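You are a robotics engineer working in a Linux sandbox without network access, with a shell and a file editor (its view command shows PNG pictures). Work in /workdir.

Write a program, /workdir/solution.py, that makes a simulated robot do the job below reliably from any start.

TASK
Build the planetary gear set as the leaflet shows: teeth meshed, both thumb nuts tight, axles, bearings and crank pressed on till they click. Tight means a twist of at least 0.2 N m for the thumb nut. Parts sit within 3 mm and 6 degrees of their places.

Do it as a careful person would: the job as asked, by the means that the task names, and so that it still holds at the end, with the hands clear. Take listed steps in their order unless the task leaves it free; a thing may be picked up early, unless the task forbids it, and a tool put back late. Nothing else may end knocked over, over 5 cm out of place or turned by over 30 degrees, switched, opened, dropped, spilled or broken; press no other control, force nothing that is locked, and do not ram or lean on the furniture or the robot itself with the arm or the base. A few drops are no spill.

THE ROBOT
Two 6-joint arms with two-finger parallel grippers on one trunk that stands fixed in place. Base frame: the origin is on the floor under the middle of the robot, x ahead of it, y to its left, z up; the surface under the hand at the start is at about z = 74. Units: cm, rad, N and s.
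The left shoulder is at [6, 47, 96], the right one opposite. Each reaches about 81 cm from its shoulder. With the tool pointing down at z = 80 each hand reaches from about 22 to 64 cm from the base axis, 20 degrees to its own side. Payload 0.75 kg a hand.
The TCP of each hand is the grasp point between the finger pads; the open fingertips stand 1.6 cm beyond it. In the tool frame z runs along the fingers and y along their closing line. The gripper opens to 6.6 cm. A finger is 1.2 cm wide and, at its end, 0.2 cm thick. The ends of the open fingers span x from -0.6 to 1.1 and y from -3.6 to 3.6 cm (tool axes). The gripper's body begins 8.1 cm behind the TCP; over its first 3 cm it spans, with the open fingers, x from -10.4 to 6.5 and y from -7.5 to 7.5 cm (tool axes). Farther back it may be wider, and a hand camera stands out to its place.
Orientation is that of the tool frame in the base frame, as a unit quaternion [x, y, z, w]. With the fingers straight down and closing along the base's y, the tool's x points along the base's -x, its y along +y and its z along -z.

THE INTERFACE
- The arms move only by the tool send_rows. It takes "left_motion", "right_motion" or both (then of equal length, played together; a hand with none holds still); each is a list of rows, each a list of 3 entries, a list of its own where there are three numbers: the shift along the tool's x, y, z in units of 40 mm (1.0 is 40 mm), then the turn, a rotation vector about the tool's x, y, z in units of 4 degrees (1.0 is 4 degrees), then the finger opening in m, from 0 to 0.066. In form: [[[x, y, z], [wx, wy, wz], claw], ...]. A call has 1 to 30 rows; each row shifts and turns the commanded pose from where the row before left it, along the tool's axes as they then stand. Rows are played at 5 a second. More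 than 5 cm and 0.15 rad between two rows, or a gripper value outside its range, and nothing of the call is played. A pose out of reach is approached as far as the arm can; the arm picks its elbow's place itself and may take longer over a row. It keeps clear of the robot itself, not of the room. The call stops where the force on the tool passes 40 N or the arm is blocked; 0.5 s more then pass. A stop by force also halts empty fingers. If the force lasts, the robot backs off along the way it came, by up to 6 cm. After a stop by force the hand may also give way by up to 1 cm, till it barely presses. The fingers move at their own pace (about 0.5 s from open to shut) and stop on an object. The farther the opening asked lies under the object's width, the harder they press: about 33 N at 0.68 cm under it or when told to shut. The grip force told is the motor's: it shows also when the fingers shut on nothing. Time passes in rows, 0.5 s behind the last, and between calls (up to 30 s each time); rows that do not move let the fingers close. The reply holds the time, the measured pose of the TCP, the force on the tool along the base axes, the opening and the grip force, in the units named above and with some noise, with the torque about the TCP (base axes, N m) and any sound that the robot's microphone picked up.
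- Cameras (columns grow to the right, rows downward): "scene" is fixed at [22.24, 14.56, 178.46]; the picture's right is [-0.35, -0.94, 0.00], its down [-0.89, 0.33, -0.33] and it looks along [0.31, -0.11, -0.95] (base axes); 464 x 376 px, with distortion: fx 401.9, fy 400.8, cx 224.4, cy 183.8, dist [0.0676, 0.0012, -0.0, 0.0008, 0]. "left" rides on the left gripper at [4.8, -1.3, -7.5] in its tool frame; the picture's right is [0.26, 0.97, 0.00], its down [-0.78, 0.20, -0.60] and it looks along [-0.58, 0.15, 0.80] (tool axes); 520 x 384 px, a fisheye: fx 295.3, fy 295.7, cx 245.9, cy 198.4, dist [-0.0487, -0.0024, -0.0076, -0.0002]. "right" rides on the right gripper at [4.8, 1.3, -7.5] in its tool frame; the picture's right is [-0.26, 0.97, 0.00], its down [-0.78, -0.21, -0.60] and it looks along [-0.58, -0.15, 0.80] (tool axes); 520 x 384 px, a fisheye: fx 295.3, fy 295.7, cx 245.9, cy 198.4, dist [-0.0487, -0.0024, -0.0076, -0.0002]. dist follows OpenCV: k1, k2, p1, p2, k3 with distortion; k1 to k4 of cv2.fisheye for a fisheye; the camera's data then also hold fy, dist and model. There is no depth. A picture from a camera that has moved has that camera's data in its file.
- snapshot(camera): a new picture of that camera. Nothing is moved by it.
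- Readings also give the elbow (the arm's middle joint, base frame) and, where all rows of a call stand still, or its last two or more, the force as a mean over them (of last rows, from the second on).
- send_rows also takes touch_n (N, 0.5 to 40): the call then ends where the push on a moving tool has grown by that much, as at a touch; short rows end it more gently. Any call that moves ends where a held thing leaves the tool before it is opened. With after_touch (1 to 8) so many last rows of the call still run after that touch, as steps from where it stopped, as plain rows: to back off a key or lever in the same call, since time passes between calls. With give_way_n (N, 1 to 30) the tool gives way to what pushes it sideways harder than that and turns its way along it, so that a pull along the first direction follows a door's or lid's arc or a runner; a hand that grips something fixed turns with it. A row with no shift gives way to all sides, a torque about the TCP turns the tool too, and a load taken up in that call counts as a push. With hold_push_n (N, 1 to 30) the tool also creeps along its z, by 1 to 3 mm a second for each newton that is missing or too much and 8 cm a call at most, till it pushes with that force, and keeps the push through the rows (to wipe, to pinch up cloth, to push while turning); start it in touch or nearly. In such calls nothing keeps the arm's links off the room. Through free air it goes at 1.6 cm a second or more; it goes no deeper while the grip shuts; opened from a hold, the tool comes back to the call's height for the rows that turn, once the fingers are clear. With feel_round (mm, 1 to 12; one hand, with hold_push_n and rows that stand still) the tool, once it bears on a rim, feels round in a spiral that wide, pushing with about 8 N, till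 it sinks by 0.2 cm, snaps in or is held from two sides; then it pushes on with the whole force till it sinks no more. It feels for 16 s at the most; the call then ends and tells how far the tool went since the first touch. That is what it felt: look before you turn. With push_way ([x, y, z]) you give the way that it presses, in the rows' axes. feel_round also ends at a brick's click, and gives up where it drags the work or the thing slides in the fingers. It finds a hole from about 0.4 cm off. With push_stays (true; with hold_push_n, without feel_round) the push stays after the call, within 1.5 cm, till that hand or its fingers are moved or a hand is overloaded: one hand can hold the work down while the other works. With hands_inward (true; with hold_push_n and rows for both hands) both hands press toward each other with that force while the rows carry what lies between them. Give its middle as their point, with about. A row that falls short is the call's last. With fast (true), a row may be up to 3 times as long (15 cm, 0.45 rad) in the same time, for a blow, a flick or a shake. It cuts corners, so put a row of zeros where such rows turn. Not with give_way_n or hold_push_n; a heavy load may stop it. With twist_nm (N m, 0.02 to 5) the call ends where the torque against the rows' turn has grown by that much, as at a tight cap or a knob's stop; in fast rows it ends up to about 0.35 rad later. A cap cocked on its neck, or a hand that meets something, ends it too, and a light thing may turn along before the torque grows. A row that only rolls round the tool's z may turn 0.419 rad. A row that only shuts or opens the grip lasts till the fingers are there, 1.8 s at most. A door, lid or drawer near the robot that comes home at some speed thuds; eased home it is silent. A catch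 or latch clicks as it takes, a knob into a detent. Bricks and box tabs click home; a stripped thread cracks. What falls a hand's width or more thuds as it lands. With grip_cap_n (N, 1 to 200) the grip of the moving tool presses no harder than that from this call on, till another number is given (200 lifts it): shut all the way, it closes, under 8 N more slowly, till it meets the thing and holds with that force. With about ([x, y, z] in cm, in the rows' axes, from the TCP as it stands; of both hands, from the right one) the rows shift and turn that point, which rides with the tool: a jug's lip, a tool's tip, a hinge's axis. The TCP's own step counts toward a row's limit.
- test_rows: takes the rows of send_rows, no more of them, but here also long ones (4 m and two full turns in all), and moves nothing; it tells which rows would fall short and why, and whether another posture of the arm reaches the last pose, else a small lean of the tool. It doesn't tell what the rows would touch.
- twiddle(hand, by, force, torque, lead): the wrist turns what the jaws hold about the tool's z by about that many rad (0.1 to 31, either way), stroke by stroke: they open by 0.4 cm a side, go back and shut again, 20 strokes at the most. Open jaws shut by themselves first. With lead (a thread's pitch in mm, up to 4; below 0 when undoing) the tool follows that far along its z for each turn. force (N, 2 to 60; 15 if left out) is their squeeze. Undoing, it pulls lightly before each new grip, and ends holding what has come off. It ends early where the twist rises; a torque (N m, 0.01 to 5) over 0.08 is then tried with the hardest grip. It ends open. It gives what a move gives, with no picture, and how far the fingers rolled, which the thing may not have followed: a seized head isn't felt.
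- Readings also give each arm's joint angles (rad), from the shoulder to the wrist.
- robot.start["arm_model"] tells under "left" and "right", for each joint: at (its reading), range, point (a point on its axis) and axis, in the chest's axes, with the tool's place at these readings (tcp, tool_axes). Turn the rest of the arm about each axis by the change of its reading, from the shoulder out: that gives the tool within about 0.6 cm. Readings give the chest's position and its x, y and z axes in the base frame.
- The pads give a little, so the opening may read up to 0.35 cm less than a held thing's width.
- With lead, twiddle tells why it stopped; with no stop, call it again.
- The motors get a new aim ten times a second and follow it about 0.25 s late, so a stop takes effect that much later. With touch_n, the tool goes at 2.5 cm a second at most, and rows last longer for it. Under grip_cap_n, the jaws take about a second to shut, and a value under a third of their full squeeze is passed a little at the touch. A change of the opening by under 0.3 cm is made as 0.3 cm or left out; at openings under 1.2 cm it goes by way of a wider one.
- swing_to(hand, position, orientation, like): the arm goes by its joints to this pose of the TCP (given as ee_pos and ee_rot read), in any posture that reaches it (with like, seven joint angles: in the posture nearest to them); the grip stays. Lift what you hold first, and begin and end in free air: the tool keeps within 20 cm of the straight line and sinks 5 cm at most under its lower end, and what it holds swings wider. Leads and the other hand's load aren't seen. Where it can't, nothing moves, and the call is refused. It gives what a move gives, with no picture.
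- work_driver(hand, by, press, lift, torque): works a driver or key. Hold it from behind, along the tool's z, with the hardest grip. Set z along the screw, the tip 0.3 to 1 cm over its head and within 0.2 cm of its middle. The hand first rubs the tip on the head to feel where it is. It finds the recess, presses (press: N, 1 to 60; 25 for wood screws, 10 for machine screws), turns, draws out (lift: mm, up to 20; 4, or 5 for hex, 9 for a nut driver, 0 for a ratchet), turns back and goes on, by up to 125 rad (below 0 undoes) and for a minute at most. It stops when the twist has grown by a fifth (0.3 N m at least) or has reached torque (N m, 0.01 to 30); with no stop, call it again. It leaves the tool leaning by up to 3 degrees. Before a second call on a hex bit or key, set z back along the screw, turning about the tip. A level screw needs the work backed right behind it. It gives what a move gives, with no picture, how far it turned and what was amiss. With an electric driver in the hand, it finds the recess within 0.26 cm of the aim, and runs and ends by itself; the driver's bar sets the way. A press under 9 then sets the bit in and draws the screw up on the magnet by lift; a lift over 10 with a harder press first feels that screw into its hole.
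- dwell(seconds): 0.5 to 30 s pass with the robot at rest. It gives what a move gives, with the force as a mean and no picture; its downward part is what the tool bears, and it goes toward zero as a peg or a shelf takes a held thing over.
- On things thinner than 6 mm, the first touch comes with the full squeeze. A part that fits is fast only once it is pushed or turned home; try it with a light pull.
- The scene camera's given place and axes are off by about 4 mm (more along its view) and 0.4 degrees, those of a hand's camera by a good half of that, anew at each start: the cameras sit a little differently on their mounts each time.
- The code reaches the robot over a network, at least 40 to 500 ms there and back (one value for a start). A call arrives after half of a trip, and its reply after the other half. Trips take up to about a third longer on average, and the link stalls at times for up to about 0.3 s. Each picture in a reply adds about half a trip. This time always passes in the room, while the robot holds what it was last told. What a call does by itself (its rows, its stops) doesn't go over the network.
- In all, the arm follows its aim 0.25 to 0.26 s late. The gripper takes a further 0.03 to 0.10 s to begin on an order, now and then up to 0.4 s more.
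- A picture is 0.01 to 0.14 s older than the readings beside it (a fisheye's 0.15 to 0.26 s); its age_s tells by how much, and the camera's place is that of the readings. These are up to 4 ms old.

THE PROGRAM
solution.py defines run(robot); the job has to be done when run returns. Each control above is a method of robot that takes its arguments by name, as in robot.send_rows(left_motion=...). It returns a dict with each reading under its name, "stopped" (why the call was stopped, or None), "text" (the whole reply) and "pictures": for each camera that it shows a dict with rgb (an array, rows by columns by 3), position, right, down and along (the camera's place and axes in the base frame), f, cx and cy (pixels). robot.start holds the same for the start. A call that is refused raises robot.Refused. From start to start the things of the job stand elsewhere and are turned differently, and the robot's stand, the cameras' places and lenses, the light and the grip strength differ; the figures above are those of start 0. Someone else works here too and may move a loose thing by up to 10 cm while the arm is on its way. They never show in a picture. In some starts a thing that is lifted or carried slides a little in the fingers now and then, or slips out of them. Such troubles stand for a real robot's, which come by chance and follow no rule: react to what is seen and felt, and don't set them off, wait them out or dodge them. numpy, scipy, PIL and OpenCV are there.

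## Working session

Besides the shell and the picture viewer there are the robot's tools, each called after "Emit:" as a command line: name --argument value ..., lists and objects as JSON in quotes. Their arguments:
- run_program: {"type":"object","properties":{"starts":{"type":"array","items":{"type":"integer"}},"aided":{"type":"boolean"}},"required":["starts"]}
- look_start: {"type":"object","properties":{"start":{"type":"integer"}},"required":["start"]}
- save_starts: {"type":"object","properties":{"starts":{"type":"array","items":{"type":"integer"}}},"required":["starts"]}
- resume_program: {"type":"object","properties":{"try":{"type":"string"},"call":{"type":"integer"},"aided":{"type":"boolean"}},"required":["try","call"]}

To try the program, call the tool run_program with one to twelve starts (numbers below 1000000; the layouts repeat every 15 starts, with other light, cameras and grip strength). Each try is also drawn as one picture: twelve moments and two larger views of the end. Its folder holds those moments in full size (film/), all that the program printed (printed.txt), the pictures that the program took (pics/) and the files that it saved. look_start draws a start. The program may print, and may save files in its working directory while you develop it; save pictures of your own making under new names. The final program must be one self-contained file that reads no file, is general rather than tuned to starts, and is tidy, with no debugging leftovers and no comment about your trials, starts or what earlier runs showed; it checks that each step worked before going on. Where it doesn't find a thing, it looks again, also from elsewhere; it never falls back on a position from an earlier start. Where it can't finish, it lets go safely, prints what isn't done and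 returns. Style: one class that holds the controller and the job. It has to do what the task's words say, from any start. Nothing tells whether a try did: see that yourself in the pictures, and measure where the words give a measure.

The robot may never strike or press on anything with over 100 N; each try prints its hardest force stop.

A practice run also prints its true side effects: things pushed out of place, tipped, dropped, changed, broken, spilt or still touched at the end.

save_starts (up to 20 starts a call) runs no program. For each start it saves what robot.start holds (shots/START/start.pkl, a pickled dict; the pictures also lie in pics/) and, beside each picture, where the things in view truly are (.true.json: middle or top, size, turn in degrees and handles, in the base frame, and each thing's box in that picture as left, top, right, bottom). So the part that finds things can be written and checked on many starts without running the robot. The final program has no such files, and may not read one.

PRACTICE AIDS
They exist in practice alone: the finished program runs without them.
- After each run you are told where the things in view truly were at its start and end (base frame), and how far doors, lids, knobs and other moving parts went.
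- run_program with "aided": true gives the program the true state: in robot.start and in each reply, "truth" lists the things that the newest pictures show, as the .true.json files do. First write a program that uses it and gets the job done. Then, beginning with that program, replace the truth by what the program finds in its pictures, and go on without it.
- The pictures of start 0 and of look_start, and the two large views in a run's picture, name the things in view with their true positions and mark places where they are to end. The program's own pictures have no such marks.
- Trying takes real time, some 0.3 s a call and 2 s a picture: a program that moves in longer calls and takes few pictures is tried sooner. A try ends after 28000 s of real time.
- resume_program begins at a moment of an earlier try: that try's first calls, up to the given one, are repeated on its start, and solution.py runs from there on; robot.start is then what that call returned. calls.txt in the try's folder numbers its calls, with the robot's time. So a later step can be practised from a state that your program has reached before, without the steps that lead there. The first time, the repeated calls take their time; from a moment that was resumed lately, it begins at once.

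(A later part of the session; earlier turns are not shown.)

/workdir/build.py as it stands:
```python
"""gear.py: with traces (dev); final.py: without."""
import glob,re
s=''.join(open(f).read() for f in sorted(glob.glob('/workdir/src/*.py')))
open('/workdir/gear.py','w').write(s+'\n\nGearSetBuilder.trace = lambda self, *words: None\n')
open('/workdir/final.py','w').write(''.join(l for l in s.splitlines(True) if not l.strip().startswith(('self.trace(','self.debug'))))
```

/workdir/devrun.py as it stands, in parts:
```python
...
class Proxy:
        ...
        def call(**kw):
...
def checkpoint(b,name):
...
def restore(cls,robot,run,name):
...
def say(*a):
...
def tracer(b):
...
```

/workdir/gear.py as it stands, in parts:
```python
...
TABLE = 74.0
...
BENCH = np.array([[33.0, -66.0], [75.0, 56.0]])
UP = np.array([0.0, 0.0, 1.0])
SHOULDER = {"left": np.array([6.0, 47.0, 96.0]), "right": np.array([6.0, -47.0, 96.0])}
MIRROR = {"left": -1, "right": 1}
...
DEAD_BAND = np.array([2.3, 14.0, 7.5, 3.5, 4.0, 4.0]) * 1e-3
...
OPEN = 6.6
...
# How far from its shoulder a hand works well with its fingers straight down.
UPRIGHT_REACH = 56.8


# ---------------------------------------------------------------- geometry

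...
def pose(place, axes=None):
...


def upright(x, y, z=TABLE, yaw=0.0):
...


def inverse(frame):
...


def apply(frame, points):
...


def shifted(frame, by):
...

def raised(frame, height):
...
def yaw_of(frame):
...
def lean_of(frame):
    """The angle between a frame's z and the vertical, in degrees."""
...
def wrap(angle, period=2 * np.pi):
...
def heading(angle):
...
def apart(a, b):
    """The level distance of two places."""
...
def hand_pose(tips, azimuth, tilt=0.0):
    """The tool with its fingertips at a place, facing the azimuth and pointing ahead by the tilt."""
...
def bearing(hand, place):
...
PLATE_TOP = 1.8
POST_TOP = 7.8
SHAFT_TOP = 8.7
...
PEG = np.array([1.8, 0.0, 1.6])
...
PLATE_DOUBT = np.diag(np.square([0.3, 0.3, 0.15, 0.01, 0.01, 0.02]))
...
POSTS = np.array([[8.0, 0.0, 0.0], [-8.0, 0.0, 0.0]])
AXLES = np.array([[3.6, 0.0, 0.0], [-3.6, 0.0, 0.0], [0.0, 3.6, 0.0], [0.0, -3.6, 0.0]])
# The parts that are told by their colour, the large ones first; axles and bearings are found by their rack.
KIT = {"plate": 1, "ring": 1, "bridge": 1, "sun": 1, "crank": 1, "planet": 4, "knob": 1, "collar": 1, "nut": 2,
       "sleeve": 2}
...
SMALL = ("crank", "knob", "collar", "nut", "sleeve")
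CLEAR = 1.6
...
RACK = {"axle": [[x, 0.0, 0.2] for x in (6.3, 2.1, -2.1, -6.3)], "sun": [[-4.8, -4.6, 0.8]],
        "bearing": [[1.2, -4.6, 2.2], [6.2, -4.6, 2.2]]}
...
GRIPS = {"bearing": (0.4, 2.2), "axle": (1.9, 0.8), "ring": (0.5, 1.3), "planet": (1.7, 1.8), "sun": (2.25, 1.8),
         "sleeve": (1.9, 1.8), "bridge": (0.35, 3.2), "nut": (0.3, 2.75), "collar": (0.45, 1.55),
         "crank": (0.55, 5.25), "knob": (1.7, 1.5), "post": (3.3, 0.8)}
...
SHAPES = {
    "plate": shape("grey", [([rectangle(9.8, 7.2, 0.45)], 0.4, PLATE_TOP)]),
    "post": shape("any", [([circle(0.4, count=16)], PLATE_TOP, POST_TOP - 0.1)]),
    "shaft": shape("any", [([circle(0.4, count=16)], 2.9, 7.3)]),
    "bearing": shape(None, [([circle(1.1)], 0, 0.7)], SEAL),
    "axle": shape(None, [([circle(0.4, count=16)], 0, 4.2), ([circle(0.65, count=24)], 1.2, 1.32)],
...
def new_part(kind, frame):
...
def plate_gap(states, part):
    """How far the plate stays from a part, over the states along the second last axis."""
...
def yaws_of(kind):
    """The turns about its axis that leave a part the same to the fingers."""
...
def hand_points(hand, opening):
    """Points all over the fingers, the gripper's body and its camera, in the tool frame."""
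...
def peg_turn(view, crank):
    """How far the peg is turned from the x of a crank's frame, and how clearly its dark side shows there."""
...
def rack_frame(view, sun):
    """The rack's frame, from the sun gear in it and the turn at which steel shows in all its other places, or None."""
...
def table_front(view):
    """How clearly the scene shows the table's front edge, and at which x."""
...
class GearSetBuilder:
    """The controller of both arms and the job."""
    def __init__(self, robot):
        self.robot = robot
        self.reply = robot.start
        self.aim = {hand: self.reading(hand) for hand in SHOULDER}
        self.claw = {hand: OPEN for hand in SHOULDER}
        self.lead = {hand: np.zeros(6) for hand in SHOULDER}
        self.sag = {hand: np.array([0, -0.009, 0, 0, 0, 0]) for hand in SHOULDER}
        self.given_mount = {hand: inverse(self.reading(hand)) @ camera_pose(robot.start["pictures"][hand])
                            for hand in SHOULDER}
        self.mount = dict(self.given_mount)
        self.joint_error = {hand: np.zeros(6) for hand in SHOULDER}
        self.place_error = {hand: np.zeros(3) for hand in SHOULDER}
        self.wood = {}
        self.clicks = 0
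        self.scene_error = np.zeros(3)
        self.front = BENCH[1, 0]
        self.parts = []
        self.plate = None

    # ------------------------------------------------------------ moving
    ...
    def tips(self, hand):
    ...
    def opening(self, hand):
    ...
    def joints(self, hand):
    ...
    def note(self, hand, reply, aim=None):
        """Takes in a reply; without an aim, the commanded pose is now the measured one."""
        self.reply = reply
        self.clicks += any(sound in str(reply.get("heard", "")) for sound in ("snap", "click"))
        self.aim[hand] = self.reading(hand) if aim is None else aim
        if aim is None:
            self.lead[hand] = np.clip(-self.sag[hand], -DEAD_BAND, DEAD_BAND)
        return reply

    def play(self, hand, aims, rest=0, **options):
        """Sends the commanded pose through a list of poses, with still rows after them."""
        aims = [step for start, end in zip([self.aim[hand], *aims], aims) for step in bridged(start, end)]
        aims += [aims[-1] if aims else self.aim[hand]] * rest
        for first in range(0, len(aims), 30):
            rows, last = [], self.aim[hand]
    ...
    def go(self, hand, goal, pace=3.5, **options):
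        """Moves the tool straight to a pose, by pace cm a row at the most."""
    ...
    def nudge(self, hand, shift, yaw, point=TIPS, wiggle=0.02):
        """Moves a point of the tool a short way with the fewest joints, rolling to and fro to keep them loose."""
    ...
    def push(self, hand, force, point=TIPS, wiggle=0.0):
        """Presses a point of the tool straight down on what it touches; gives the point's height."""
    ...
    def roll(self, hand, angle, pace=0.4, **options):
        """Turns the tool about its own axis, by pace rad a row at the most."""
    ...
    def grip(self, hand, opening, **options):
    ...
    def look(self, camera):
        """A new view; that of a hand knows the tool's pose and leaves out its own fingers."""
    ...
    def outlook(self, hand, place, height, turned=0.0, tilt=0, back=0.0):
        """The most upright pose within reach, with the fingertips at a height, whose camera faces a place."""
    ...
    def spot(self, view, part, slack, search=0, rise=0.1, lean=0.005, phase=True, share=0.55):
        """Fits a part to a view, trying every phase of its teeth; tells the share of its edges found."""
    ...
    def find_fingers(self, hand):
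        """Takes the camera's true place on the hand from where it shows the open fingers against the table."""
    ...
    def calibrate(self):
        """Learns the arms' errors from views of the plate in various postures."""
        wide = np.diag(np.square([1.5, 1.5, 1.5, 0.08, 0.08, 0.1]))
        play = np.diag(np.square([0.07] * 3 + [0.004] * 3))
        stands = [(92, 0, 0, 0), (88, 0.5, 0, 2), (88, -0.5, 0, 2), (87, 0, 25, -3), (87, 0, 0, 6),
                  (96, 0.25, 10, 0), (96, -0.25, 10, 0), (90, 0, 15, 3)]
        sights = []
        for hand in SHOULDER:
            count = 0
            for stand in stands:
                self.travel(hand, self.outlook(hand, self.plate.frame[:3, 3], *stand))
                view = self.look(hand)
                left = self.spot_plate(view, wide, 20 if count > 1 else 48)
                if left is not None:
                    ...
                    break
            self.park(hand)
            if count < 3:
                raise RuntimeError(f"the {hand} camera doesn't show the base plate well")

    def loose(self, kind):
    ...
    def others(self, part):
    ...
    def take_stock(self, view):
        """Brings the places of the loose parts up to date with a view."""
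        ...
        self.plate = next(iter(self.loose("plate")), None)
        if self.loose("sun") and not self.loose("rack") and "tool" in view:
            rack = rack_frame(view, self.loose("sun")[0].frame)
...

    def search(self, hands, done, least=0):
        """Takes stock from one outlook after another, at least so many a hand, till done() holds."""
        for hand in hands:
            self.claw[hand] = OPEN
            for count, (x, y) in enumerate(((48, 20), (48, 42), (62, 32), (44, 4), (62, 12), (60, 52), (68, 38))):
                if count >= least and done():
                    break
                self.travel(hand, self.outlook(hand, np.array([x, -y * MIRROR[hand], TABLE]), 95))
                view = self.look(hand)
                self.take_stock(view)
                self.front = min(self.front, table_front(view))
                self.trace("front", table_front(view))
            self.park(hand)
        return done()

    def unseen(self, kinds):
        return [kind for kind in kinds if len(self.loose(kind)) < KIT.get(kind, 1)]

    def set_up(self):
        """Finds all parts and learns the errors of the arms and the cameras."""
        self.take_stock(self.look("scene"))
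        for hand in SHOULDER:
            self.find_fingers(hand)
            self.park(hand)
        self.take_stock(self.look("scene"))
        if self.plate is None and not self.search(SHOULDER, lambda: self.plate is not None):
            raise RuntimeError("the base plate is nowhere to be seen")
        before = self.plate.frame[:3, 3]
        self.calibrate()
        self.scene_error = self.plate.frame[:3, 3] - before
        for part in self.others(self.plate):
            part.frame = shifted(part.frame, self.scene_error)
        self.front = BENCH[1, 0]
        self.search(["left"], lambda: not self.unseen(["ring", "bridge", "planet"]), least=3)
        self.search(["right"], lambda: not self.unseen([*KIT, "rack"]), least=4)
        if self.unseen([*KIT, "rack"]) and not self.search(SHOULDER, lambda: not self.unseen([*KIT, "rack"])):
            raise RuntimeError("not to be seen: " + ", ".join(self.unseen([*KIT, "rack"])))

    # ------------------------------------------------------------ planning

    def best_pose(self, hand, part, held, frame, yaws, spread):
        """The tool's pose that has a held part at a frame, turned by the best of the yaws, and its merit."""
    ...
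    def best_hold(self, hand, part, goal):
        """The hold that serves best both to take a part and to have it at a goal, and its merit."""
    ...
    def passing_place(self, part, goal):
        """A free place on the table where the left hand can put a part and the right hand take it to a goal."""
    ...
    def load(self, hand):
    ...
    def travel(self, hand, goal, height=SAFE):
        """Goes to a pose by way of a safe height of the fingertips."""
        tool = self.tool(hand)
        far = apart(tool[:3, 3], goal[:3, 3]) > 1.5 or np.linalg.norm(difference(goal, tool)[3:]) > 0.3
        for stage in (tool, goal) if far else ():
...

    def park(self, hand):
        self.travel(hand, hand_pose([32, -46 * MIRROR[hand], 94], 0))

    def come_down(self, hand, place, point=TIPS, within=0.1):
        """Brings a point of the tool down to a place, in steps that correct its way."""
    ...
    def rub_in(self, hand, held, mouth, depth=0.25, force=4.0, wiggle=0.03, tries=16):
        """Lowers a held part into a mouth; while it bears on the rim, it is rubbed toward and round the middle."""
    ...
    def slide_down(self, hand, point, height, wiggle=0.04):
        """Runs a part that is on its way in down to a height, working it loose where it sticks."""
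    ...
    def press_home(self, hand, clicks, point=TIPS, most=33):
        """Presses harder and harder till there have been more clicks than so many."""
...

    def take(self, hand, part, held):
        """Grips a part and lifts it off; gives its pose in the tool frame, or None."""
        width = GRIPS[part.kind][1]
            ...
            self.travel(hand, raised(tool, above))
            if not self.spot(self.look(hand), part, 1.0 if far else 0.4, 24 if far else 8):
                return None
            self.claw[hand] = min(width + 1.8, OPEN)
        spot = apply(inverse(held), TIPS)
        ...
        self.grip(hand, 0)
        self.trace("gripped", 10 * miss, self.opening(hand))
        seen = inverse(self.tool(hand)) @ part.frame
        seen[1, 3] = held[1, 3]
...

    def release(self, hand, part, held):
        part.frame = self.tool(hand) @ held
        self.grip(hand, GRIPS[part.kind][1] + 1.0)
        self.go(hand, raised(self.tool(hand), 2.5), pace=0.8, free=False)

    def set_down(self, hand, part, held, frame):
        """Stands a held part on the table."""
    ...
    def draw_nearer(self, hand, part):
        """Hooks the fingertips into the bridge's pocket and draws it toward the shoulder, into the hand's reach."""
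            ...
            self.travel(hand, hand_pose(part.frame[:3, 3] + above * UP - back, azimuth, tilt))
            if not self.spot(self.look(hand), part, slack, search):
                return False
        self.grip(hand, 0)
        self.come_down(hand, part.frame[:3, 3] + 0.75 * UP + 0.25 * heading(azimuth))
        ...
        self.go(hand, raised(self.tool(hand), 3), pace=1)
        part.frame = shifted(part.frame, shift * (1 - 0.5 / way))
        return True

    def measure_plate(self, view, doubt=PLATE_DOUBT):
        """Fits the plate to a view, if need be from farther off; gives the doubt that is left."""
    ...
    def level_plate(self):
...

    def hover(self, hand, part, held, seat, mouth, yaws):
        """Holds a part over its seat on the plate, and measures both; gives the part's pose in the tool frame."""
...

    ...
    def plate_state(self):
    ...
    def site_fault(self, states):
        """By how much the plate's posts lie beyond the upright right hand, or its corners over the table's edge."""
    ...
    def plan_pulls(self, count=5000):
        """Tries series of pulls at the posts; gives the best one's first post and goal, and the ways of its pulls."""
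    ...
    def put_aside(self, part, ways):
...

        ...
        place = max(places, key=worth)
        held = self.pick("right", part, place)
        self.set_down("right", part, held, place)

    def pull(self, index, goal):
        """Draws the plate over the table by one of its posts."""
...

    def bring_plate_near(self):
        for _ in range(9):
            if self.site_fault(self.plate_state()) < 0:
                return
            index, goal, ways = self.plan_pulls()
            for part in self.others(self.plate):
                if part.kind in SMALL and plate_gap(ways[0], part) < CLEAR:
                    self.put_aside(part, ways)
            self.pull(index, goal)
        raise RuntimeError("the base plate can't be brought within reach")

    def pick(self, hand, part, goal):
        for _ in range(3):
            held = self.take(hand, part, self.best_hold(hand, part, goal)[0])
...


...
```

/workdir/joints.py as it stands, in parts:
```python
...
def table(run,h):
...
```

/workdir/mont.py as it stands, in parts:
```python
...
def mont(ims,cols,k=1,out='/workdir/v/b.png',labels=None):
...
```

```bash
cd /workdir; python3 - <<'E'
import re
def sub(f,a,b,n=1):
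    s=open(f).read(); assert s.count(a)>=1,(f,a); open(f,'w').write(s.replace(a,b) if n==0 else s.replace(a,b,n))
f='src/d_control.py'
sub(f,'''        self.front = BENCH[1, 0]
        self.parts = []
        self.plate = None
''','''        self.front = None
        self.parts = []
        self.plate = None
        self.working = None
        self.carried = None
''')
sub(f,'''            self.lead[hand] = np.clip(-self.sag[hand], -DEAD_BAND, DEAD_BAND)
        return reply
''','''            self.lead[hand] = np.clip(-self.sag[hand], -DEAD_BAND, DEAD_BAND)
            self.trace("STOPPED", reply["stopped"])
        if self.carried and self.opening(self.working) < 0.4 * GRIPS[self.carried.kind][1]:
            part, self.carried = self.carried, None
            part.frame, part.lost = upright(*self.tips(hand)[:2]), True
            raise Mishap(f"the {part.kind} slipped out of the fingers")
        return reply
''')
s=open(f).read()
i=s.index('        if self.loose("sun") and not self.loose("rack")')
s=s[:i]+'''
    def search(self, hands, done, least=0):
        """Takes stock from one outlook after another, at least so many a hand, till done() holds."""
        for hand in hands:
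            self.claw[hand] = OPEN
            for count, (x, y) in enumerate(((48, 20), (48, 42), (62, 32), (44, 4), (62, 12), (60, 52), (68, 38))):
                if count >= least and done():
                    break
                self.travel(hand, self.outlook(hand, np.array([x, -y * MIRROR[hand], TABLE]), 95))
                self.take_stock(self.look(hand))
        return done()

    def unseen(self, kinds=KIT):
        return [kind for kind in kinds if len(self.loose(kind)) < KIT[kind]]

    def find_rack(self):
        """Finds the rack with the axles and the bearings round the sun gear that stands in it."""
        hand, sun = "right", self.loose("sun")[0]
        for aside, turned in ((-3, 0), (0, 0.35), (3, 0), (-3, -0.35)):
            self.travel(hand, self.outlook(hand, sun.frame[:3, 3] + [2, aside, 0], 91, turned))
            view = self.look(hand)
            self.take_stock(view)
            rack = rack_frame(view, sun.frame)
            if rack is not None:
                parts = [new_part(kind, rack @ pose(at)) for kind in ("axle", "bearing") for at in RACK[kind]]
                if all(self.spot(view, part, 0.5, 6) for part in parts if part.kind == "bearing"):
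                    self.parts += [new_part("rack", rack), *parts]
                    return
        raise RuntimeError("the axles and the bearings are nowhere to be seen")

    def set_up(self):
        """Finds all parts and learns the errors of the arms and the cameras."""
        scenes = [self.look("scene")]
        for hand in SHOULDER:
            self.find_fingers(hand)
        self.park()
        scenes.append(self.look("scene"))
        for view in scenes:
            self.take_stock(view)
        if not self.search(SHOULDER, lambda: self.plate is not None):
            raise RuntimeError("the base plate is nowhere to be seen")
        before = self.plate.frame[:3, 3]
        self.calibrate()
        self.scene_error = self.plate.frame[:3, 3] - before
        for part in self.others(self.plate):
            part.frame = shifted(part.frame, self.scene_error)
        self.front = max(table_front(view) for view in scenes)[1] + self.scene_error[0]
        self.search(["right"], lambda: not self.unseen(SMALL), least=4)
        self.search(["left"], lambda: not self.unseen(["ring", "bridge", "planet"]), least=3)
        if not self.search(SHOULDER, lambda: not self.unseen()):
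            raise RuntimeError("not to be seen: " + ", ".join(self.unseen()))
        self.find_rack()
'''
s=s.replace('''                    break
            self.park(hand)
''','''                    break
''')
open(f,'w').write(s)

f='src/a_head.py'
sub(f,'''UPRIGHT_REACH = 56.8
''','''UPRIGHT_REACH = 56.8
# Raised where a step has to be begun anew; a RuntimeError ends the job.
Mishap = InterruptedError
''')

f='src/e_hand.py'
sub(f,'''        """Goes to a pose by way of a safe height of the fingertips."""
        tool = self.tool(hand)
''','''        """Goes to a pose by way of a safe height of the fingertips, once the other hand is out of the way."""
        if self.working != hand:
            self.park()
        self.working, tool = hand, self.tool(hand)
''')
sub(f,'''    def park(self, hand):
        self.travel(hand, hand_pose([32, -46 * MIRROR[hand], 94], 0))
''','''    def park(self):
        if self.working:
            self.travel(self.working, hand_pose([32, -46 * MIRROR[self.working], 94], 0))
        self.working = None
''')
sub(f,'''"""Grips a part and lifts it off; gives its pose in the tool frame, or None."""''','''"""Grips a part and lifts it off; gives its pose in the tool frame."""''')
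sub(f,'''            if not self.spot(self.look(hand), part, 1.0 if far else 0.4, 24 if far else 8):
                return None
''','''            self.insist(self.spot(self.look(hand), part, 1.0 if far else 0.4, 24 if far else 8), part)
''')
sub(f,'''        self.trace("gripped", 10 * miss, self.opening(hand))
''','''        self.trace("gripped", part.kind, 10 * miss, self.opening(hand), 180 - lean_of(held))
        if abs(self.opening(hand) - width + 0.15) > 0.35:
            self.grip(hand, width + 1.8)
            self.insist(False, part)
        self.carried = part
''')
sub(f,'''    def take(self, hand, part, held):
''','''    def insist(self, there, part):
        if not there:
            part.lost = True
            raise Mishap(f"the {part.kind} isn't where it was")

    def take(self, hand, part, held):
''')
sub(f,'''        part.frame = self.tool(hand) @ held
        self.grip(hand, GRIPS''','''        part.frame, self.carried = self.tool(hand) @ held, None
        self.grip(hand, GRIPS''')
sub(f,'''            if not self.spot(self.look(hand), part, slack, search):
                return False
''','''            self.insist(self.spot(self.look(hand), part, slack, search), part)
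''')
sub(f,'''(1 - 0.5 / way))
        return True
''','''(1 - 0.5 / way))
''')
s=open(f).read(); i=s.index('    def hover(')
s=s[:i].rstrip()+'\n'; open(f,'w').write(s)

f='src/f_site.py'
s=open(f).read(); i=s.index('\n    def pick(')
s=s[:i]
s=s.replace('''        held = self.pick("right", part, place)
        self.set_down("right", part, held, place)
''','''        held = self.take("right", part, self.best_hold("right", part, place)[0])
        self.set_down("right", part, held, place)
''')
s=re.sub(r'        for frame, likeness in sightings\(view, "plate"\)\[:1\]:\n.*\n','',s)
i=s.index('    def bring_plate_near')
s=s[:i]+'''    def bring_plate_near(self):
        for _ in range(9):
            if self.site_fault(self.plate_state()) < 0:
                return
            index, goal, ways = self.plan_pulls()
            for part in self.others(self.plate):
                if part.kind in SMALL and plate_gap(ways[0], part) < CLEAR:
                    self.persist(self.put_aside, part, ways)
            self.pull(index, goal)
        raise RuntimeError("the base plate can't be brought within reach")
'''
open(f,'w').write(s)

f='src/b_shapes.py'
sub(f,'''# The parts that are told by their colour''','''# The leaflet's steps: each part, where its foot sits on the plate, and the height at which it starts onto that seat.
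STEPS = [("bearing", 1.2 * UP, PLATE_TOP), *[("axle", at + 0.6 * UP, PLATE_TOP) for at in AXLES],
         ("ring", PLATE_TOP * UP, PLATE_TOP), *[("planet", at + 1.9 * UP, 4.8) for at in AXLES],
         ("sun", 1.3 * UP, 1.9), *[("sleeve", at + PLATE_TOP * UP, POST_TOP) for at in POSTS],
         ("bridge", 5.2 * UP, POST_TOP), ("bearing", 5.6 * UP, SHAFT_TOP),
         *[("nut", at + 6.2 * UP, POST_TOP) for at in POSTS], ("collar", 6.3 * UP, SHAFT_TOP),
         ("crank", 7.5 * UP, SHAFT_TOP), ("knob", 9.1 * UP, 9.9)]
# The parts that click home: the opening of the fingertips that press on them, and the height of the face they press.
PRESSED = {"bearing": (1.35, 0.7), "axle": (0.0, 4.2), "crank": (0.0, 1.6), "knob": (0.0, 2.8)}
# The parts that are told by their colour''')
E
cat > src/g_job.py <<'E'

    # ------------------------------------------------------------ mounting

    def built(self, kind):
        return [part for part in self.parts if part.kind == kind and part.built]

    def on_plate(self, frame):
        return inverse(self.plate.frame) @ frame

    def fitting_yaws(self, kind, seat):
        """The turns on the plate at which a part fits; a gear's teeth must face the gaps of those that are there."""
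        if kind not in ("planet", "sun"):
            return np.array(yaws_of(kind))
        phases = []
        for other in self.built("ring" if kind == "planet" else "planet"):
            frame = self.on_plate(other.frame)
            toward = np.angle((seat[:2] - frame[:2, 3]) @ [1, 1j])
            phases.append(toward + 3 * (yaw_of(frame) + np.pi / 36 - toward) if kind == "planet"
                          else 2 * toward - yaw_of(frame) - np.pi / 12)
        self.trace("phases", np.degrees(wrap(np.array(phases), np.pi / 6)))
        return (np.angle(np.exp(12j * np.array(phases)).sum()) + 2 * np.pi * np.arange(12)) / 12

    def fetch(self, part, goal):
        """Takes a part with the right hand; the left hand first passes over one that lies beyond it."""
        for _ in range(3):
            held, merit = self.best_hold("right", part, goal)
            if merit > 3 or (held is not None and part.frame[1, 3] < -8):
                self.trace("fetch", part.kind, merit)
                return self.take("right", part, held)
            place, held, merit = self.passing_place(part, goal)
            self.trace("pass", part.kind, merit)
            if place is not None:
                self.set_down("left", part, self.take("left", part, held), place)
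            elif part.kind == "bridge":
                self.draw_nearer("left", part)
        raise RuntimeError(f"the {part.kind} is out of reach")

    def hover(self, part, held, seat, height):
        """Holds a part at a height over its seat and measures it with the plate; gives its pose in the tool frame."""
        hand, doubt = "right", PLATE_DOUBT
        self.level_plate()
        tool = self.best_pose(hand, part, held, self.plate.frame @ pose(seat), self.fitting_yaws(part.kind, seat), 1.0)[0]
        if tool is None:
            raise RuntimeError(f"the place of the {part.kind} is out of reach")
        tool = raised(tool, height - seat[2])
        for back, aside in ((5, 6), (5, -6)) if part.kind == "bridge" else ((0, 0),):
            self.travel(hand, shifted(tool, (back * tool[:3, 0] + aside * tool[:3, 1]) * [1, 1, 0]))
            view = self.look(hand)
            part.frame = view["tool"] @ held
            doubt = self.measure_plate(view, doubt) + PLATE_DOUBT / 100
        self.trace("wide", self.spot(view, new_part(part.kind, part.frame), 0.3, 12, rise=0.4, lean=0.15, phase=False))
        self.spot(view, part, 0.07, rise=0.15, lean=0.02, phase=False)
        for other in self.built({"planet": "ring", "sun": "planet"}.get(part.kind)):
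            self.spot(view, other, 0.2 if other.kind == "ring" else 0.1, 4, rise=0.02)
        return inverse(view["tool"]) @ part.frame

    def lay_ring(self, part, held, seat):
        """Lowers the ring between the posts and the axles onto the plate."""
        hand = "right"
        for height in (POST_TOP + 1.2, PLATE_TOP + 1.0):
            held = self.hover(part, held, seat, height)
        place, point = apply(self.plate.frame, seat), held[:3, 3]
        self.come_down(hand, place + 0.15 * UP, point)
        for _ in range(4):
            self.nudge(hand, np.r_[(place - apply(self.tool(hand), point))[:2], -0.05], 0, point)
        self.push(hand, 1.5, point)
        return held

    def insert(self, part, held, seat, mouth):
        """Starts a held part into its mouth and runs it down; gives its pose in the tool frame."""
        hand, kind = "right", part.kind
        over = {"sun": 4.0, "bridge": SHAFT_TOP}.get(kind, mouth) + 1.2
        wiggle = 0.01 if kind == "bridge" else 0.03
        for _ in range(4):
            held = self.hover(part, held, seat, over)
            point, yaw = held[:3, 3], yaw_of(self.on_plate(part.frame))
            if kind in ("planet", "sun", "bridge"):
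                yaw += min(wrap(self.fitting_yaws(kind, seat) - yaw), key=abs)
            line = self.plate.frame @ upright(*seat[:2], 0, yaw)
            if kind in ("planet", "sun", "bridge"):
                self.go(hand, line @ pose((mouth + (1.9 if kind == "bridge" else 0.8)) * UP) @ inverse(held), pace=1)
            if kind == "bridge":
                self.come_down(hand, apply(line, (SHAFT_TOP + 0.2) * UP), point)
            end = {"bearing": seat[2] + 0.6 - min(point[2] - 1.85, 0.6), "nut": mouth - 0.8}.get(kind, seat[2])
            depth = min(0.4 if kind in ("sun", "bridge") else 0.3, mouth - end, 0.2 + 9 * (mouth - end > 0.7))
            entered = self.rub_in(hand, held, line @ pose(mouth * UP), depth, 3 if kind == "bridge" else 4, wiggle)
            self.trace("entered", kind, entered)
            if entered and mouth - end < 0.7:
                return held
            if entered:
                rest = self.slide_down(hand, point, apply(line, end * UP)[2], 1.3 * wiggle)
                self.trace("slid", rest)
                if rest < (0.9 if kind in PRESSED else 0.4):
                    return held
            self.push(hand, 0, point)
            self.go(hand, raised(self.tool(hand), apply(line, over * UP)[2] - apply(self.tool(hand), point)[2]),
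                    pace=0.6, free=False)
        raise RuntimeError(f"the {kind} doesn't go onto its seat")

    def screw_down(self, held, seat):
        """Runs a held nut down its post in strokes of the wrist, and pulls it tight."""
        hand, point, turned = "right", held[2, 3] * UP, 0.0
        for stroke in range(16):
            start = self.joints(hand)[5]
            stopped = self.roll(hand, 2.4 - start, pace=0.3, twist_nm=0.15)["stopped"]
            turned += self.joints(hand)[5] - start
            self.trace("stroke", turned, self.on_plate(self.tool(hand) @ pose(point))[:3, 3] * 10, self.reply[hand + "_force"], 100 * self.reply[hand + "_ft_torque"][2])
            if stopped and self.tighten(point):
                return
            if stroke == 0 or stopped:
                self.push(hand, 0, point)
            nut, self.carried = self.carried, None
            self.grip(hand, 3.8)
            self.roll(hand, -2.4 - self.joints(hand)[5])
            for _ in range(2):
                miss = apply(self.plate.frame, seat + max(0.7 - 0.02 * turned, 0.2) * UP) - apply(self.tool(hand), point)
                if np.hypot(*miss[:2]) > 0.12 or abs(miss[2]) > 0.25:
                    self.nudge(hand, miss, 0, point)
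            self.grip(hand, 0)
            self.carried = nut
        raise RuntimeError("the nut doesn't get tight")

    def tighten(self, point):
        """Turns a nut on in small steps, pressing the plate down so that it stays; tells whether it got tight."""
        hand = "right"
        self.push(hand, 10, point)
        for _ in range(9):
            self.roll(hand, 0.05, rest=2)
            self.trace("tight", 100 * self.reply[hand + "_ft_torque"][2], self.reply[hand + "_force"])
            if self.reply[hand + "_ft_torque"][2] > TIGHT:
                self.push(hand, 0, point)
                return True
        return False

    def press_on(self, part, seat, clicks):
        """Presses a part that stands in its mouth home with the fingertips."""
        hand, (opening, height) = "right", PRESSED[part.kind]
        self.claw[hand] = opening
        top = seat + height * UP
        points = hand_points(hand, opening)
        azimuths = bearing(hand, apply(self.plate.frame, top)) + np.radians(np.arange(-90, 91, 10))
        if self.built("bridge") and part.kind == "bearing":
            azimuths = azimuths[9] + wrap(np.array([yaw_of(self.plate.frame)]) - azimuths[9], np.pi)
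        azimuth = min(azimuths, key=lambda azimuth: abs(azimuth - np.mean(azimuths)))
        self.travel(hand, hand_pose(apply(self.plate.frame, top + 2.0 * UP), azimuth))
        self.measure_plate(self.look(hand))
        self.go(hand, hand_pose(apply(self.plate.frame, top + 1.2 * UP), azimuth), pace=0.7)
        self.come_down(hand, apply(self.plate.frame, top + 0.4 * UP))
        clicked = self.press_home(hand, clicks)
        self.trace("pressed", clicked, 10 * (self.tips(hand) - apply(self.plate.frame, top)))
        self.go(hand, raised(self.tool(hand), 3), pace=1)
        return clicked

    def inspect(self, part, seat):
        """Looks at a part on the plate; gives how far it is off its seat, or None where it doesn't show there."""
        hand, place = "right", apply(self.plate.frame, seat)
        height = max(place[2] + SHAPES[part.kind]["height"] + 2.5, 85)
        self.go(hand, raised(self.tool(hand), max(height - self.tips(hand)[2], 0.1)))
        self.claw[hand] = OPEN
        for turned in (0, 0.6, -0.6):
            self.travel(hand, self.outlook(hand, place, height, turned), height)
            view = self.look(hand)
            self.measure_plate(view)
            part.frame = self.plate.frame @ upright(*seat, yaw_of(self.on_plate(part.frame)))
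            if self.spot(view, part, 0.2 if part.kind == "ring" else 0.04, 6, rise=0.05 if part.kind == "ring" else 0.4):
                return self.on_plate(part.frame)[:3, 3] - seat
        return None

    def find_peg(self):
        """Gives the foot of the crank's peg on the plate, as seen from its own side."""
        hand, crank = "right", self.built("crank")[0]
        top = apply(crank.frame, PEG[2] * UP)
        azimuth = facing = bearing(hand, top)
        for attempt in range(4):
            self.travel(hand, hand_pose(top + 2 * UP - 5 * heading(azimuth), azimuth))
            view = self.look(hand)
            self.measure_plate(view)
            angle, score = peg_turn(view, crank.frame)
            self.trace("peg", np.degrees(wrap(angle)), score)
            crank.frame = crank.frame @ upright(0, 0, 0, angle)
            if attempt and abs(wrap(angle)) < 0.15:
                return apply(self.on_plate(crank.frame), PEG)
            azimuth = facing + np.clip(wrap(yaw_of(crank.frame) + np.pi - facing), -1.7, 1.7) + 0.2 * attempt
        raise RuntimeError("the crank's peg isn't to be seen")

    def mount(self, part, seat, mouth):
        """Brings a part onto its seat, makes it fast there, and checks it."""
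        hand, kind = "right", part.kind
        held = self.fetch(part, self.plate.frame @ pose(seat))
        clicks = self.clicks
        held = self.lay_ring(part, held, seat) if kind == "ring" else self.insert(part, held, seat, mouth)
        if kind == "nut":
            self.screw_down(held, seat)
        elif kind in PRESSED and kind != "bearing":
            self.press_home(hand, clicks, held[:3, 3], 26)
        elif kind in ("sun", "collar"):
            self.push(hand, 5, held[:3, 3])
            self.push(hand, 0, held[:3, 3])
        self.release(hand, part, held)
        for _ in range(3):
            if kind in PRESSED and self.clicks == clicks:
                self.press_on(part, seat, clicks)
        if kind in PRESSED and self.clicks == clicks:
            raise RuntimeError(f"the {kind} doesn't click")
        off = self.inspect(part, seat)
        self.trace("OFF", kind, None if off is None else 10 * off)
        at = seat + off * [1, 1, 0] if kind == "ring" and off is not None else seat
        part.frame, part.built = self.plate.frame @ upright(*at, yaw_of(self.on_plate(part.frame))), True

    # ------------------------------------------------------------ the job

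    def find(self, part):
        """Looks for a lost part, first where it was and then all over the table."""
        hands = sorted(SHOULDER, key=lambda hand: apart(part.frame[:3, 3], SHOULDER[hand]))
        self.go(self.working, raised(self.tool(self.working), 2), pace=1)
        for turned in (0, 0.5, -0.5):
            if part.lost:
                self.travel(hands[0], self.outlook(hands[0], part.frame[:3, 3], 92, turned))
                self.claw[hands[0]] = OPEN
                view = self.look(hands[0])
                self.take_stock(view)
                if part.kind not in KIT:
                    part.lost = not self.spot(view, part, 1.0, 16)
        if not self.search(hands, lambda: not part.lost):
            raise RuntimeError(f"the {part.kind} is nowhere to be seen")

    def persist(self, action, part, *arguments):
        """Does something with a part, and begins anew after each mishap."""
        for _ in range(5):
            try:
                if part.lost:
                    self.find(part)
                return action(part, *arguments)
            except Mishap as mishap:
                print(f"Trying again: {mishap}.")
                self.trace("MISHAP", str(mishap))
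        raise RuntimeError(f"the {part.kind} can't be handled")

    def do_step(self, kind, seat, mouth):
        if kind == "knob":
            seat = self.find_peg()
        part = min(self.loose(kind), key=lambda part: apart(part.frame[:3, 3], SHOULDER["right"]))
        self.persist(self.mount, part, seat, mouth)
E
python3 - <<'E'
f='/workdir/src/b_shapes.py'; s=open(f).read()
s=s.replace('# The parts that are told by their colour','''# The wrist's reading (N m) at which a nut is safely tighter than asked.
TIGHT = 0.38
# The parts that are told by their colour''',1); open(f,'w').write(s)
E
cat > job.py <<'E'
"""Dev driver: whole job with checkpoints; FROM=(run,ck) resumes."""
import sys; sys.path.insert(0,'/workdir')
from gear import *
from devrun import *
import traceback,time
def drive(robot,FROM=None,upto=99):
    if FROM is None: b=GearSetBuilder(Proxy(robot)); first=-2
    else: b=restore(GearSetBuilder,robot,*FROM); first={'setup':-1,'site':0}.get(FROM[1]); first=int(FROM[1])+1 if first is None else first
    tracer(b); t0=time.time(); k=first
    try:
        for k in range(first,min(len(STEPS),upto)):
            say('=====',k,STEPS[k][0] if k>=0 else '',b.robot.n,round(time.time()-t0))
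            if k==-2:
                b.set_up(); checkpoint(b,'setup'); say('front',b.front,b.scene_error)
                for p in b.parts: say(p.kind,p.frame[:2,3],round(np.degrees(yaw_of(p.frame))))
            elif k==-1: b.bring_plate_near(); checkpoint(b,'site')
            else: b.do_step(*STEPS[k]); checkpoint(b,str(k))
        b.park(); print('DONE',b.robot.n,round(time.time()-t0)); say('DONE')
    except Exception as e:
        say(traceback.format_exc()); say('FAILED',k,repr(e)); print('FAILED',k,repr(e),b.robot.n,round(time.time()-t0))
        for c in ('scene',b.working or 'right'): b.robot.snapshot(camera=c)
E
cat > solution.py <<'E'
import sys; sys.path.insert(0,'/workdir')
from job import drive
def run(robot): drive(robot)
E
python3 build.py; python3 -c "import job"
```

```text
(no output)
```

Emit:
run_program --starts '[0]' --aided true

```text
start 0: the program ran to its end; ended at 277 s after 165 calls; force stops 0; side effects: none; picture: runs/033_start0/film.png
truly, at the start (base frame, cm): gear set base middle [58.7, -8.9, 77.9], turned -60.0 degrees; planet gear middle [44.9, 14.8, 75.3], turned -82.0 degrees; planet gear middle [43.2, 23.9, 75.3], turned -72.0 degrees; planet gear middle [60.1, 24.6, 75.3], turned -102.0 degrees; planet gear middle [54.9, 37.5, 75.3], turned -48.0 degrees; ring gear middle [56.4, 13.2, 74.7], turned -96.0 degrees; sun gear middle [64.1, -28.7, 78.5], turned -84.0 degrees; bridge bar middle [67.9, 15.6, 74.5], turned -85.0 degrees; spacer sleeve middle [54.2, -23.7, 75.7], turned -95.0 degrees; spacer sleeve middle [57.1, -32.4, 75.7], turned -118.0 degrees; shaft collar middle [52.6, -39.9, 74.5], turned -119.0 degrees; planet axle middle [68.5, -26.7, 76.3], turned -84.0 degrees; planet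 axle middle [68.9, -30.9, 76.3], turned -84.0 degrees; planet axle middle [69.3, -35.1, 76.3], turned -84.0 degrees; planet axle middle [69.8, -39.2, 76.3], turned -84.0 degrees; ball bearing middle [64.7, -34.6, 76.5], turned -84.0 degrees
truly, at the end (base frame, cm): gear set base middle [49.3, -20.0, 77.9], turned -102.0 degrees; planet gear middle [44.9, 14.8, 75.3], turned -82.0 degrees; planet gear middle [43.2, 23.9, 75.3], turned -72.0 degrees; planet gear middle [60.1, 24.6, 75.3], turned -102.0 degrees; planet gear middle [54.9, 37.5, 75.3], turned -48.0 degrees; ring gear middle [56.4, 13.2, 74.7], turned -96.0 degrees; sun gear middle [64.1, -28.7, 78.5], turned -84.0 degrees; bridge bar middle [67.9, 15.6, 74.5], turned -85.0 degrees; spacer sleeve middle [54.8, -47.6, 75.7], turned -133.0 degrees; spacer sleeve middle [57.1, -32.4, 75.7], turned -118.0 degrees; shaft collar middle [52.6, -39.9, 74.5], turned -119.0 degrees; planet axle middle [68.5, -26.7, 76.3], turned -84.0 degrees; planet axle middle [68.9, -30.9, 76.3], turned -84.0 degrees; planet axle middle [69.3, -35.1, 76.3], turned -84.0 degrees; planet axle middle [69.8, -39.2, 76.3], turned -84.0 degrees; ball bearing middle [64.7, -34.6, 76.5], turned -84.0 degrees
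Trying again: the sleeve isn't where it was.
FAILED 0 TypeError("'dict' object is not callable") 163 192
```

```bash
cd /workdir; sed -i 's/def mount(self, part, seat, mouth)/def install(self, part, seat, mouth)/; s/self.persist(self.mount,/self.persist(self.install,/' src/g_job.py; python3 build.py; sed -n '/CHECKPOINT setup/,$p' runs/033_start0/say.txt | grep -v '^    spot \(nut\|collar\|crank\|knob\|sun\|planet\)\|stock' | cut -c1-160 | head -90
```

```text
CHECKPOINT setup 68
front 38.19150269185651 [-0.31 -0.24  0.  ]
ring [56.25 13.13] -82
bridge [68.05 15.11] -85
sun [ 63.78 -29.06] -69
crank [ 48.03 -46.07] -100
planet [54.98 37.49] -48
planet [60.   24.56] -102
planet [44.9  15.05] -81
planet [42.92 24.07] -134
plate [58.62 -9.16] -60
knob [ 44.03 -38.81] -163
collar [ 52.37 -40.14] -59
nut [ 41.9 -33.5] -62
nut [ 47.02 -24.65] -29
sleeve [ 56.89 -32.66] -179
sleeve [ 54.13 -23.81] -35
rack [ 69.01 -33.18] -82
axle [ 69.88 -39.41] -82
axle [ 69.3  -35.26] -82
axle [ 68.72 -31.1 ] -82
axle [ 68.13 -26.94] -82
bearing [ 64.35 -34.92] -82
bearing [ 64.87 -39.91] -82
===== -1  68 85
    plan [7.4 8.4 9.5] 
    gripped nut [1.6 0.2 1.2] 2.55 0.0 
    spot sleeve 0.94 90 [-0.8 -0.3 -0.1] [-0.  -0.1 -0. ] 
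    spot sleeve 0.0 0 [0. 0. 0.] [ 0.  0. -0.] 
    MISHAP the sleeve isn't where it was 
    spot sleeve 0.96 92 [-3.1  0.1  0. ] [0.1 0.  0. ] 
    spot sleeve 0.37 7 [-0.5  3.6  0.1] [ 0.  0. -0.] 
    spot sleeve 0.58 22 [ 0.2 -2.7 -0.1] [0.1 0.2 0. ] 
    spot ring 0.86 43 [-13.8  -5.4  -0.8] [-0.2  0.1  1.2] 
    spot sleeve 0.95 91 [-2.7 -1.1 -0.2] [-0.1 -0.1 -0. ] 
    spot sleeve 0.16 5 [ 2.2  0.6 -0. ] [-0.   0.1  0. ] 
    spot sleeve 0.03 1 [-0.3 -0.8 -0. ] [ 0. -0.  0.] 
    spot ring 0.86 30 [-22.2  -0.5  -0.6] [ 0.1 -0.  22.4] 
    spot sleeve 0.92 88 [-3.7 -2.8 -0.1] [ 0.1  0.1 -0. ] 
    spot sleeve 0.98 94 [-4.9  2.5 -0.2] [-0. -0.  0.] 
    spot sleeve 0.68 15 [7.8 3.5 0.3] [0. 0. 0.] 
    spot sleeve 0.97 93 [ 0.8  0.6 -0.2] [-0.1  0.   0. ] 
    spot sleeve 0.84 81 [ 0.3  0.5 -0.2] [ 0.1 -0.   0. ] 
    gripped sleeve [-0.7 -1.3  1. ] 1.66 0.0 
    spot plate 0.78 161 [-0.  -0.4  0.6] [-0.1  0.1 -0. ] [0.1 0.1 0.2] 
    STOPPED stopped in row 25 (right hand): the held thing left the tool; the commanded pose is now the measured one stopped in row 25 (right hand): the held th
    pulled [4.5 3.7 3.6] [0.  0.3 1.5] stopped in row 25 (right hand): the held thing left the tool; the commanded pose is now the measured one
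    spot plate 0.85 233 [ 9.9 17.9  0. ] [-0.2  0.   2.6] [0.2 0.1 0.5] 
    spot plate 0.85 233 [-0. -0.  0.] [ 0. -0. -0.] [0.2 0.1 0.5] 
    plate [ 52.7 -15.2 -88.5] off by 2.56 4.39 
    spot sleeve 1.0 96 [-4.2  2.2 -0.1] [ 0. -0. -0.] 
    plan [1.2 2.3 3.3] 
    spot plate 0.75 142 [ 0.4  0.2 -0.4] [-0.  -0.1  0.1] [0.1 0.1 0.3] 
    pulled [-0.   0.7  3.2] [ 4.6  5.1 -4.9] 
    spot plate 0.86 313 [ 3.1 -0.3 -0.2] [-0.1 -0.1 -1. ] [0.2 0.1 0.4] 
    spot plate 0.86 313 [ 0.  0. -0.] [-0. -0. -0.] [0.2 0.1 0.4] 
    plate [  49.1  -20.2 -102. ] off by -0.97 -0.18 
    spot sleeve 0.24 11 [ 4.  -3.4  0. ] [0. 0. 0.] 
    spot sleeve 0.89 65 [-5.   8.5 -0.4] [ 0.  -0.1  0. ] 
    spot sleeve 0.71 25 [-3.3  0.4 -0.1] [ 0.1 -0.1 -0. ] 
    spot sleeve 0.0 0 [0. 0. 0.] [0. 0. 0.] 
    spot sleeve 0.86 25 [-2.2 -0.2  0. ] [-0.  0.  0.] 
CHECKPOINT site 163
===== 0 bearing 163 192
Traceback (most recent call last):
  File "/workdir/job.py", line 17, in drive
    else: b.do_step(*STEPS[k]); checkpoint(b,str(k))
          ~~~~~~~~~^^^^^^^^^^^
  File "/workdir/gear.py", line 1710, in do_step
    self.persist(self.mount, part, seat, mouth)
    ~~~~~~~~~~~~^^^^^^^^^^^^^^^^^^^^^^^^^^^^^^^
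  File "/workdir/gear.py", line 1700, in persist
    return action(part, *arguments)
TypeError: 'dict' object is not callable

FAILED 0 TypeError("'dict' object is not callable")
```

```bash
cd /workdir; cat > calls.py <<'E'
import sys; from devrun import *
run,a,b=sys.argv[1],int(sys.argv[2]),int(sys.argv[3]); h=sys.argv[4] if len(sys.argv)>4 else 'right'
for name,n,kw,r in load(run):
    if a<=n<=b:
        if name=='snapshot': print(n,'snap',kw['camera']); continue
        if isinstance(r,str): print(n,'REFUSED',r); continue
        m=kw.get('right_motion') or kw.get('left_motion') or [[0,0,0]]
        print(n,len(m),'t',r['t'],r[h+'_ee_pos'],'F',r[h+'_force'],'Tz',r[h+'_ft_torque'][2],'claw %.1f'%(100*m[-1][2]),r[h+'_gripper_width'],r[h+'_grip_force'],(r['stopped'] or '')[:70],r.get('heard') or '')
E
python3 calls.py 033 88 96; python3 calls.py 033 130 143; python3 mont.py 2>&1 | tail -3; cat mont.py
```

```text
88 1 t 158.7 [57.77, -41.84, 75.76] F [-1.9, 0.1, 0.4] Tz -0.01 claw 3.8 3.74 0.1  
89 5 t 160.4 [57.69, -41.84, 77.99] F [-0.1, -0.3, -2.4] Tz -0.04 claw 3.8 3.74 0.0  
90 5 t 162.7 [57.66, -41.84, 88.36] F [0.3, 0.8, -2.0] Tz 0.04 claw 6.6 6.59 0.0  
91 9 t 165.2 [54.7, -23.45, 88.93] F [-6.0, -2.2, 0.2] Tz 0.04 claw 6.6 6.59 0.1  
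92 3 t 166.6 [54.77, -23.3, 84.8] F [1.6, 0.5, 1.6] Tz 0.04 claw 6.6 6.59 0.0  
93 1 t 167.5 [54.76, -23.29, 84.77] F [0.6, 0.1, 1.9] Tz -0.01 claw 6.6 6.59 0.1  
94 snap right
95 4 t 169.4 [54.49, -23.25, 78.82] F [0.9, 0.8, 2.2] Tz 0.01 claw 3.6 3.59 0.1  
96 1 t 170.4 [54.48, -23.26, 78.79] F [1.6, 0.4, 2.0] Tz 0.0 claw 3.6 3.59 0.0  
130 5 t 221.6 [55.56, -47.6, 79.86] F [0.4, 0.3, -2.5] Tz 0.01 claw 2.8 2.77 0.0  
131 4 t 223.3 [55.56, -47.63, 88.56] F [0.1, -0.3, -2.1] Tz 0.04 claw 3.0 3.07 0.1  
132 14 t 226.8 [62.45, -16.03, 89.01] F [-5.1, -3.7, 0.1] Tz 0.02 claw 3.0 3.07 0.0  
133 3 t 228.1 [62.3, -15.54, 84.84] F [1.4, 0.7, 1.2] Tz -0.02 claw 3.0 3.07 0.1  
134 1 t 229.0 [62.28, -15.55, 84.79] F [1.5, -0.4, 1.4] Tz -0.01 claw 3.0 3.07 0.1  
135 snap right
136 5 t 231.2 [62.22, -15.74, 79.98] F [0.5, 0.7, 0.7] Tz -0.01 claw 3.0 3.07 0.1  
137 4 t 232.7 [62.18, -15.89, 79.18] F [-4.7, -2.1, 0.5] Tz 0.03 claw 3.0 3.07 0.0  
138 4 t 234.3 [62.35, -15.69, 79.2] F [-1.3, -0.7, 1.0] Tz 0.0 claw 3.0 3.07 0.2  
139 1 t 235.4 [62.3, -15.66, 79.14] F [-6.4, -3.8, 1.4] Tz 0.05 claw 0.0 0.74 32.5  
140 30 t 241.6 [51.33, -24.69, 79.33] F [0.0, 0.3, 1.5] Tz 0.04 claw 0.0 0.0 25.5 stopped in row 25 (right hand): the held thing left the tool; the comm 
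141 6 t 243.6 [51.36, -24.69, 79.37] F [1.1, 1.8, -1.5] Tz 0.05 claw 0.0 0.0 25.6  
142 1 t 244.7 [51.43, -24.68, 79.44] F [2.6, 0.7, -0.8] Tz 0.07 claw 3.0 3.0 0.0  
143 6 t 246.7 [51.29, -24.72, 85.62] F [-0.3, 0.7, -3.1] Tz -0.01 claw 3.0 3.0 0.0  
    run,cols,k=sys.argv[1],int(sys.argv[2]),float(sys.argv[3])
               ~~~~~~~~^^^
IndexError: list index out of range
import cv2,glob,numpy as np,sys
def mont(ims,cols,k=1,out='/workdir/v/b.png',labels=None):
    ims=[cv2.resize(i,None,fx=k,fy=k,interpolation=cv2.INTER_CUBIC) if k!=1 else i.copy() for i in ims]
    H=max(i.shape[0] for i in ims);W=max(i.shape[1] for i in ims)
    ims=[cv2.copyMakeBorder(i,0,H-i.shape[0],0,W-i.shape[1],0) for i in ims]
    if labels:
        for i,l in zip(ims,labels): cv2.putText(i,str(l),(3,14),0,0.5,(0,0,0),3); cv2.putText(i,str(l),(3,14),0,0.5,(0,255,255),1)
    while len(ims)%cols: ims.append(ims[0]*0)
    cv2.imwrite(out,np.vstack([np.hstack(ims[r:r+cols]) for r in range(0,len(ims),cols)]))
if __name__=='__main__':
    run,cols,k=sys.argv[1],int(sys.argv[2]),float(sys.argv[3])
    fs=sorted(glob.glob(f'/workdir/runs/{run}*/pics/*.png'))
    fs=[f for f in fs if '/000_' not in f]
    idx=eval('list(range(len(fs)))['+sys.argv[4]+']') if ':' in sys.argv[4] else [int(x) for x in sys.argv[4].split(',')]
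    box=[int(x) for x in sys.argv[5:9]] if len(sys.argv)>5 else None
    ims=[cv2.imread(fs[i]) for i in idx]
    if box: ims=[i[box[1]:box[3],box[0]:box[2]] for i in ims]
    ims=[cv2.rotate(i,cv2.ROTATE_180) if 'scene' not in fs[j] else i for i,j in zip(ims,idx)]
    mont(ims,cols,k,labels=[f'{i}:'+fs[i].split('/')[-1][:-4] for i in idx]); print(len(fs))
```

```bash
cd /workdir; ls runs/033_start0/pics | grep png | tr '\n' ' '; cat > pic.py <<'E'
"""pic.py RUN cols k call... : pictures by call number -> v/b.png"""
import sys,cv2; from devrun import *; from mont import mont
run,cols,k=sys.argv[1],int(sys.argv[2]),float(sys.argv[3]); L={n:(kw['camera'],r['pictures'][kw['camera']]['rgb']) for name,n,kw,r in load(run) if name=='snapshot'}
ims=[];lab=[]
for a in sys.argv[4:]:
    a,*box=a.split(':'); n=int(a); n=sorted(L)[n] if n<0 else min(L,key=lambda m:abs(m-n)); cam,im=L[n]; im=np.ascontiguousarray(im[...,::-1])
    if cam!='scene': im=cv2.rotate(im,cv2.ROTATE_180)
    if box: x0,y0,x1,y1=map(int,box[0].split(',')); im=im[y0:y1,x0:x1]
    ims.append(im); lab.append(n)
mont(ims,cols,k,labels=lab)
E
python3 pic.py 033 2 1 94 97 135 147
```

```text
000_left.png 000_right.png 000_scene.png 001_scene.png 005_left.png 010_right.png 012_scene.png 016_left.png 020_left.png 024_left.png 028_left.png 032_left.png 038_right.png 041_right.png 045_right.png 049_right.png 052_right.png 056_right.png 060_right.png 063_right.png 067_right.png 072_left.png 076_left.png 079_left.png 084_right.png 089_right.png 092_right.png 115_right.png 118_right.png 124_right.png 127_right.png 131_right.png 135_right.png 139_right.png 161_right.png 175_right.png 179_right.png 193_right.png 194_scene.png 195_right.png 
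```

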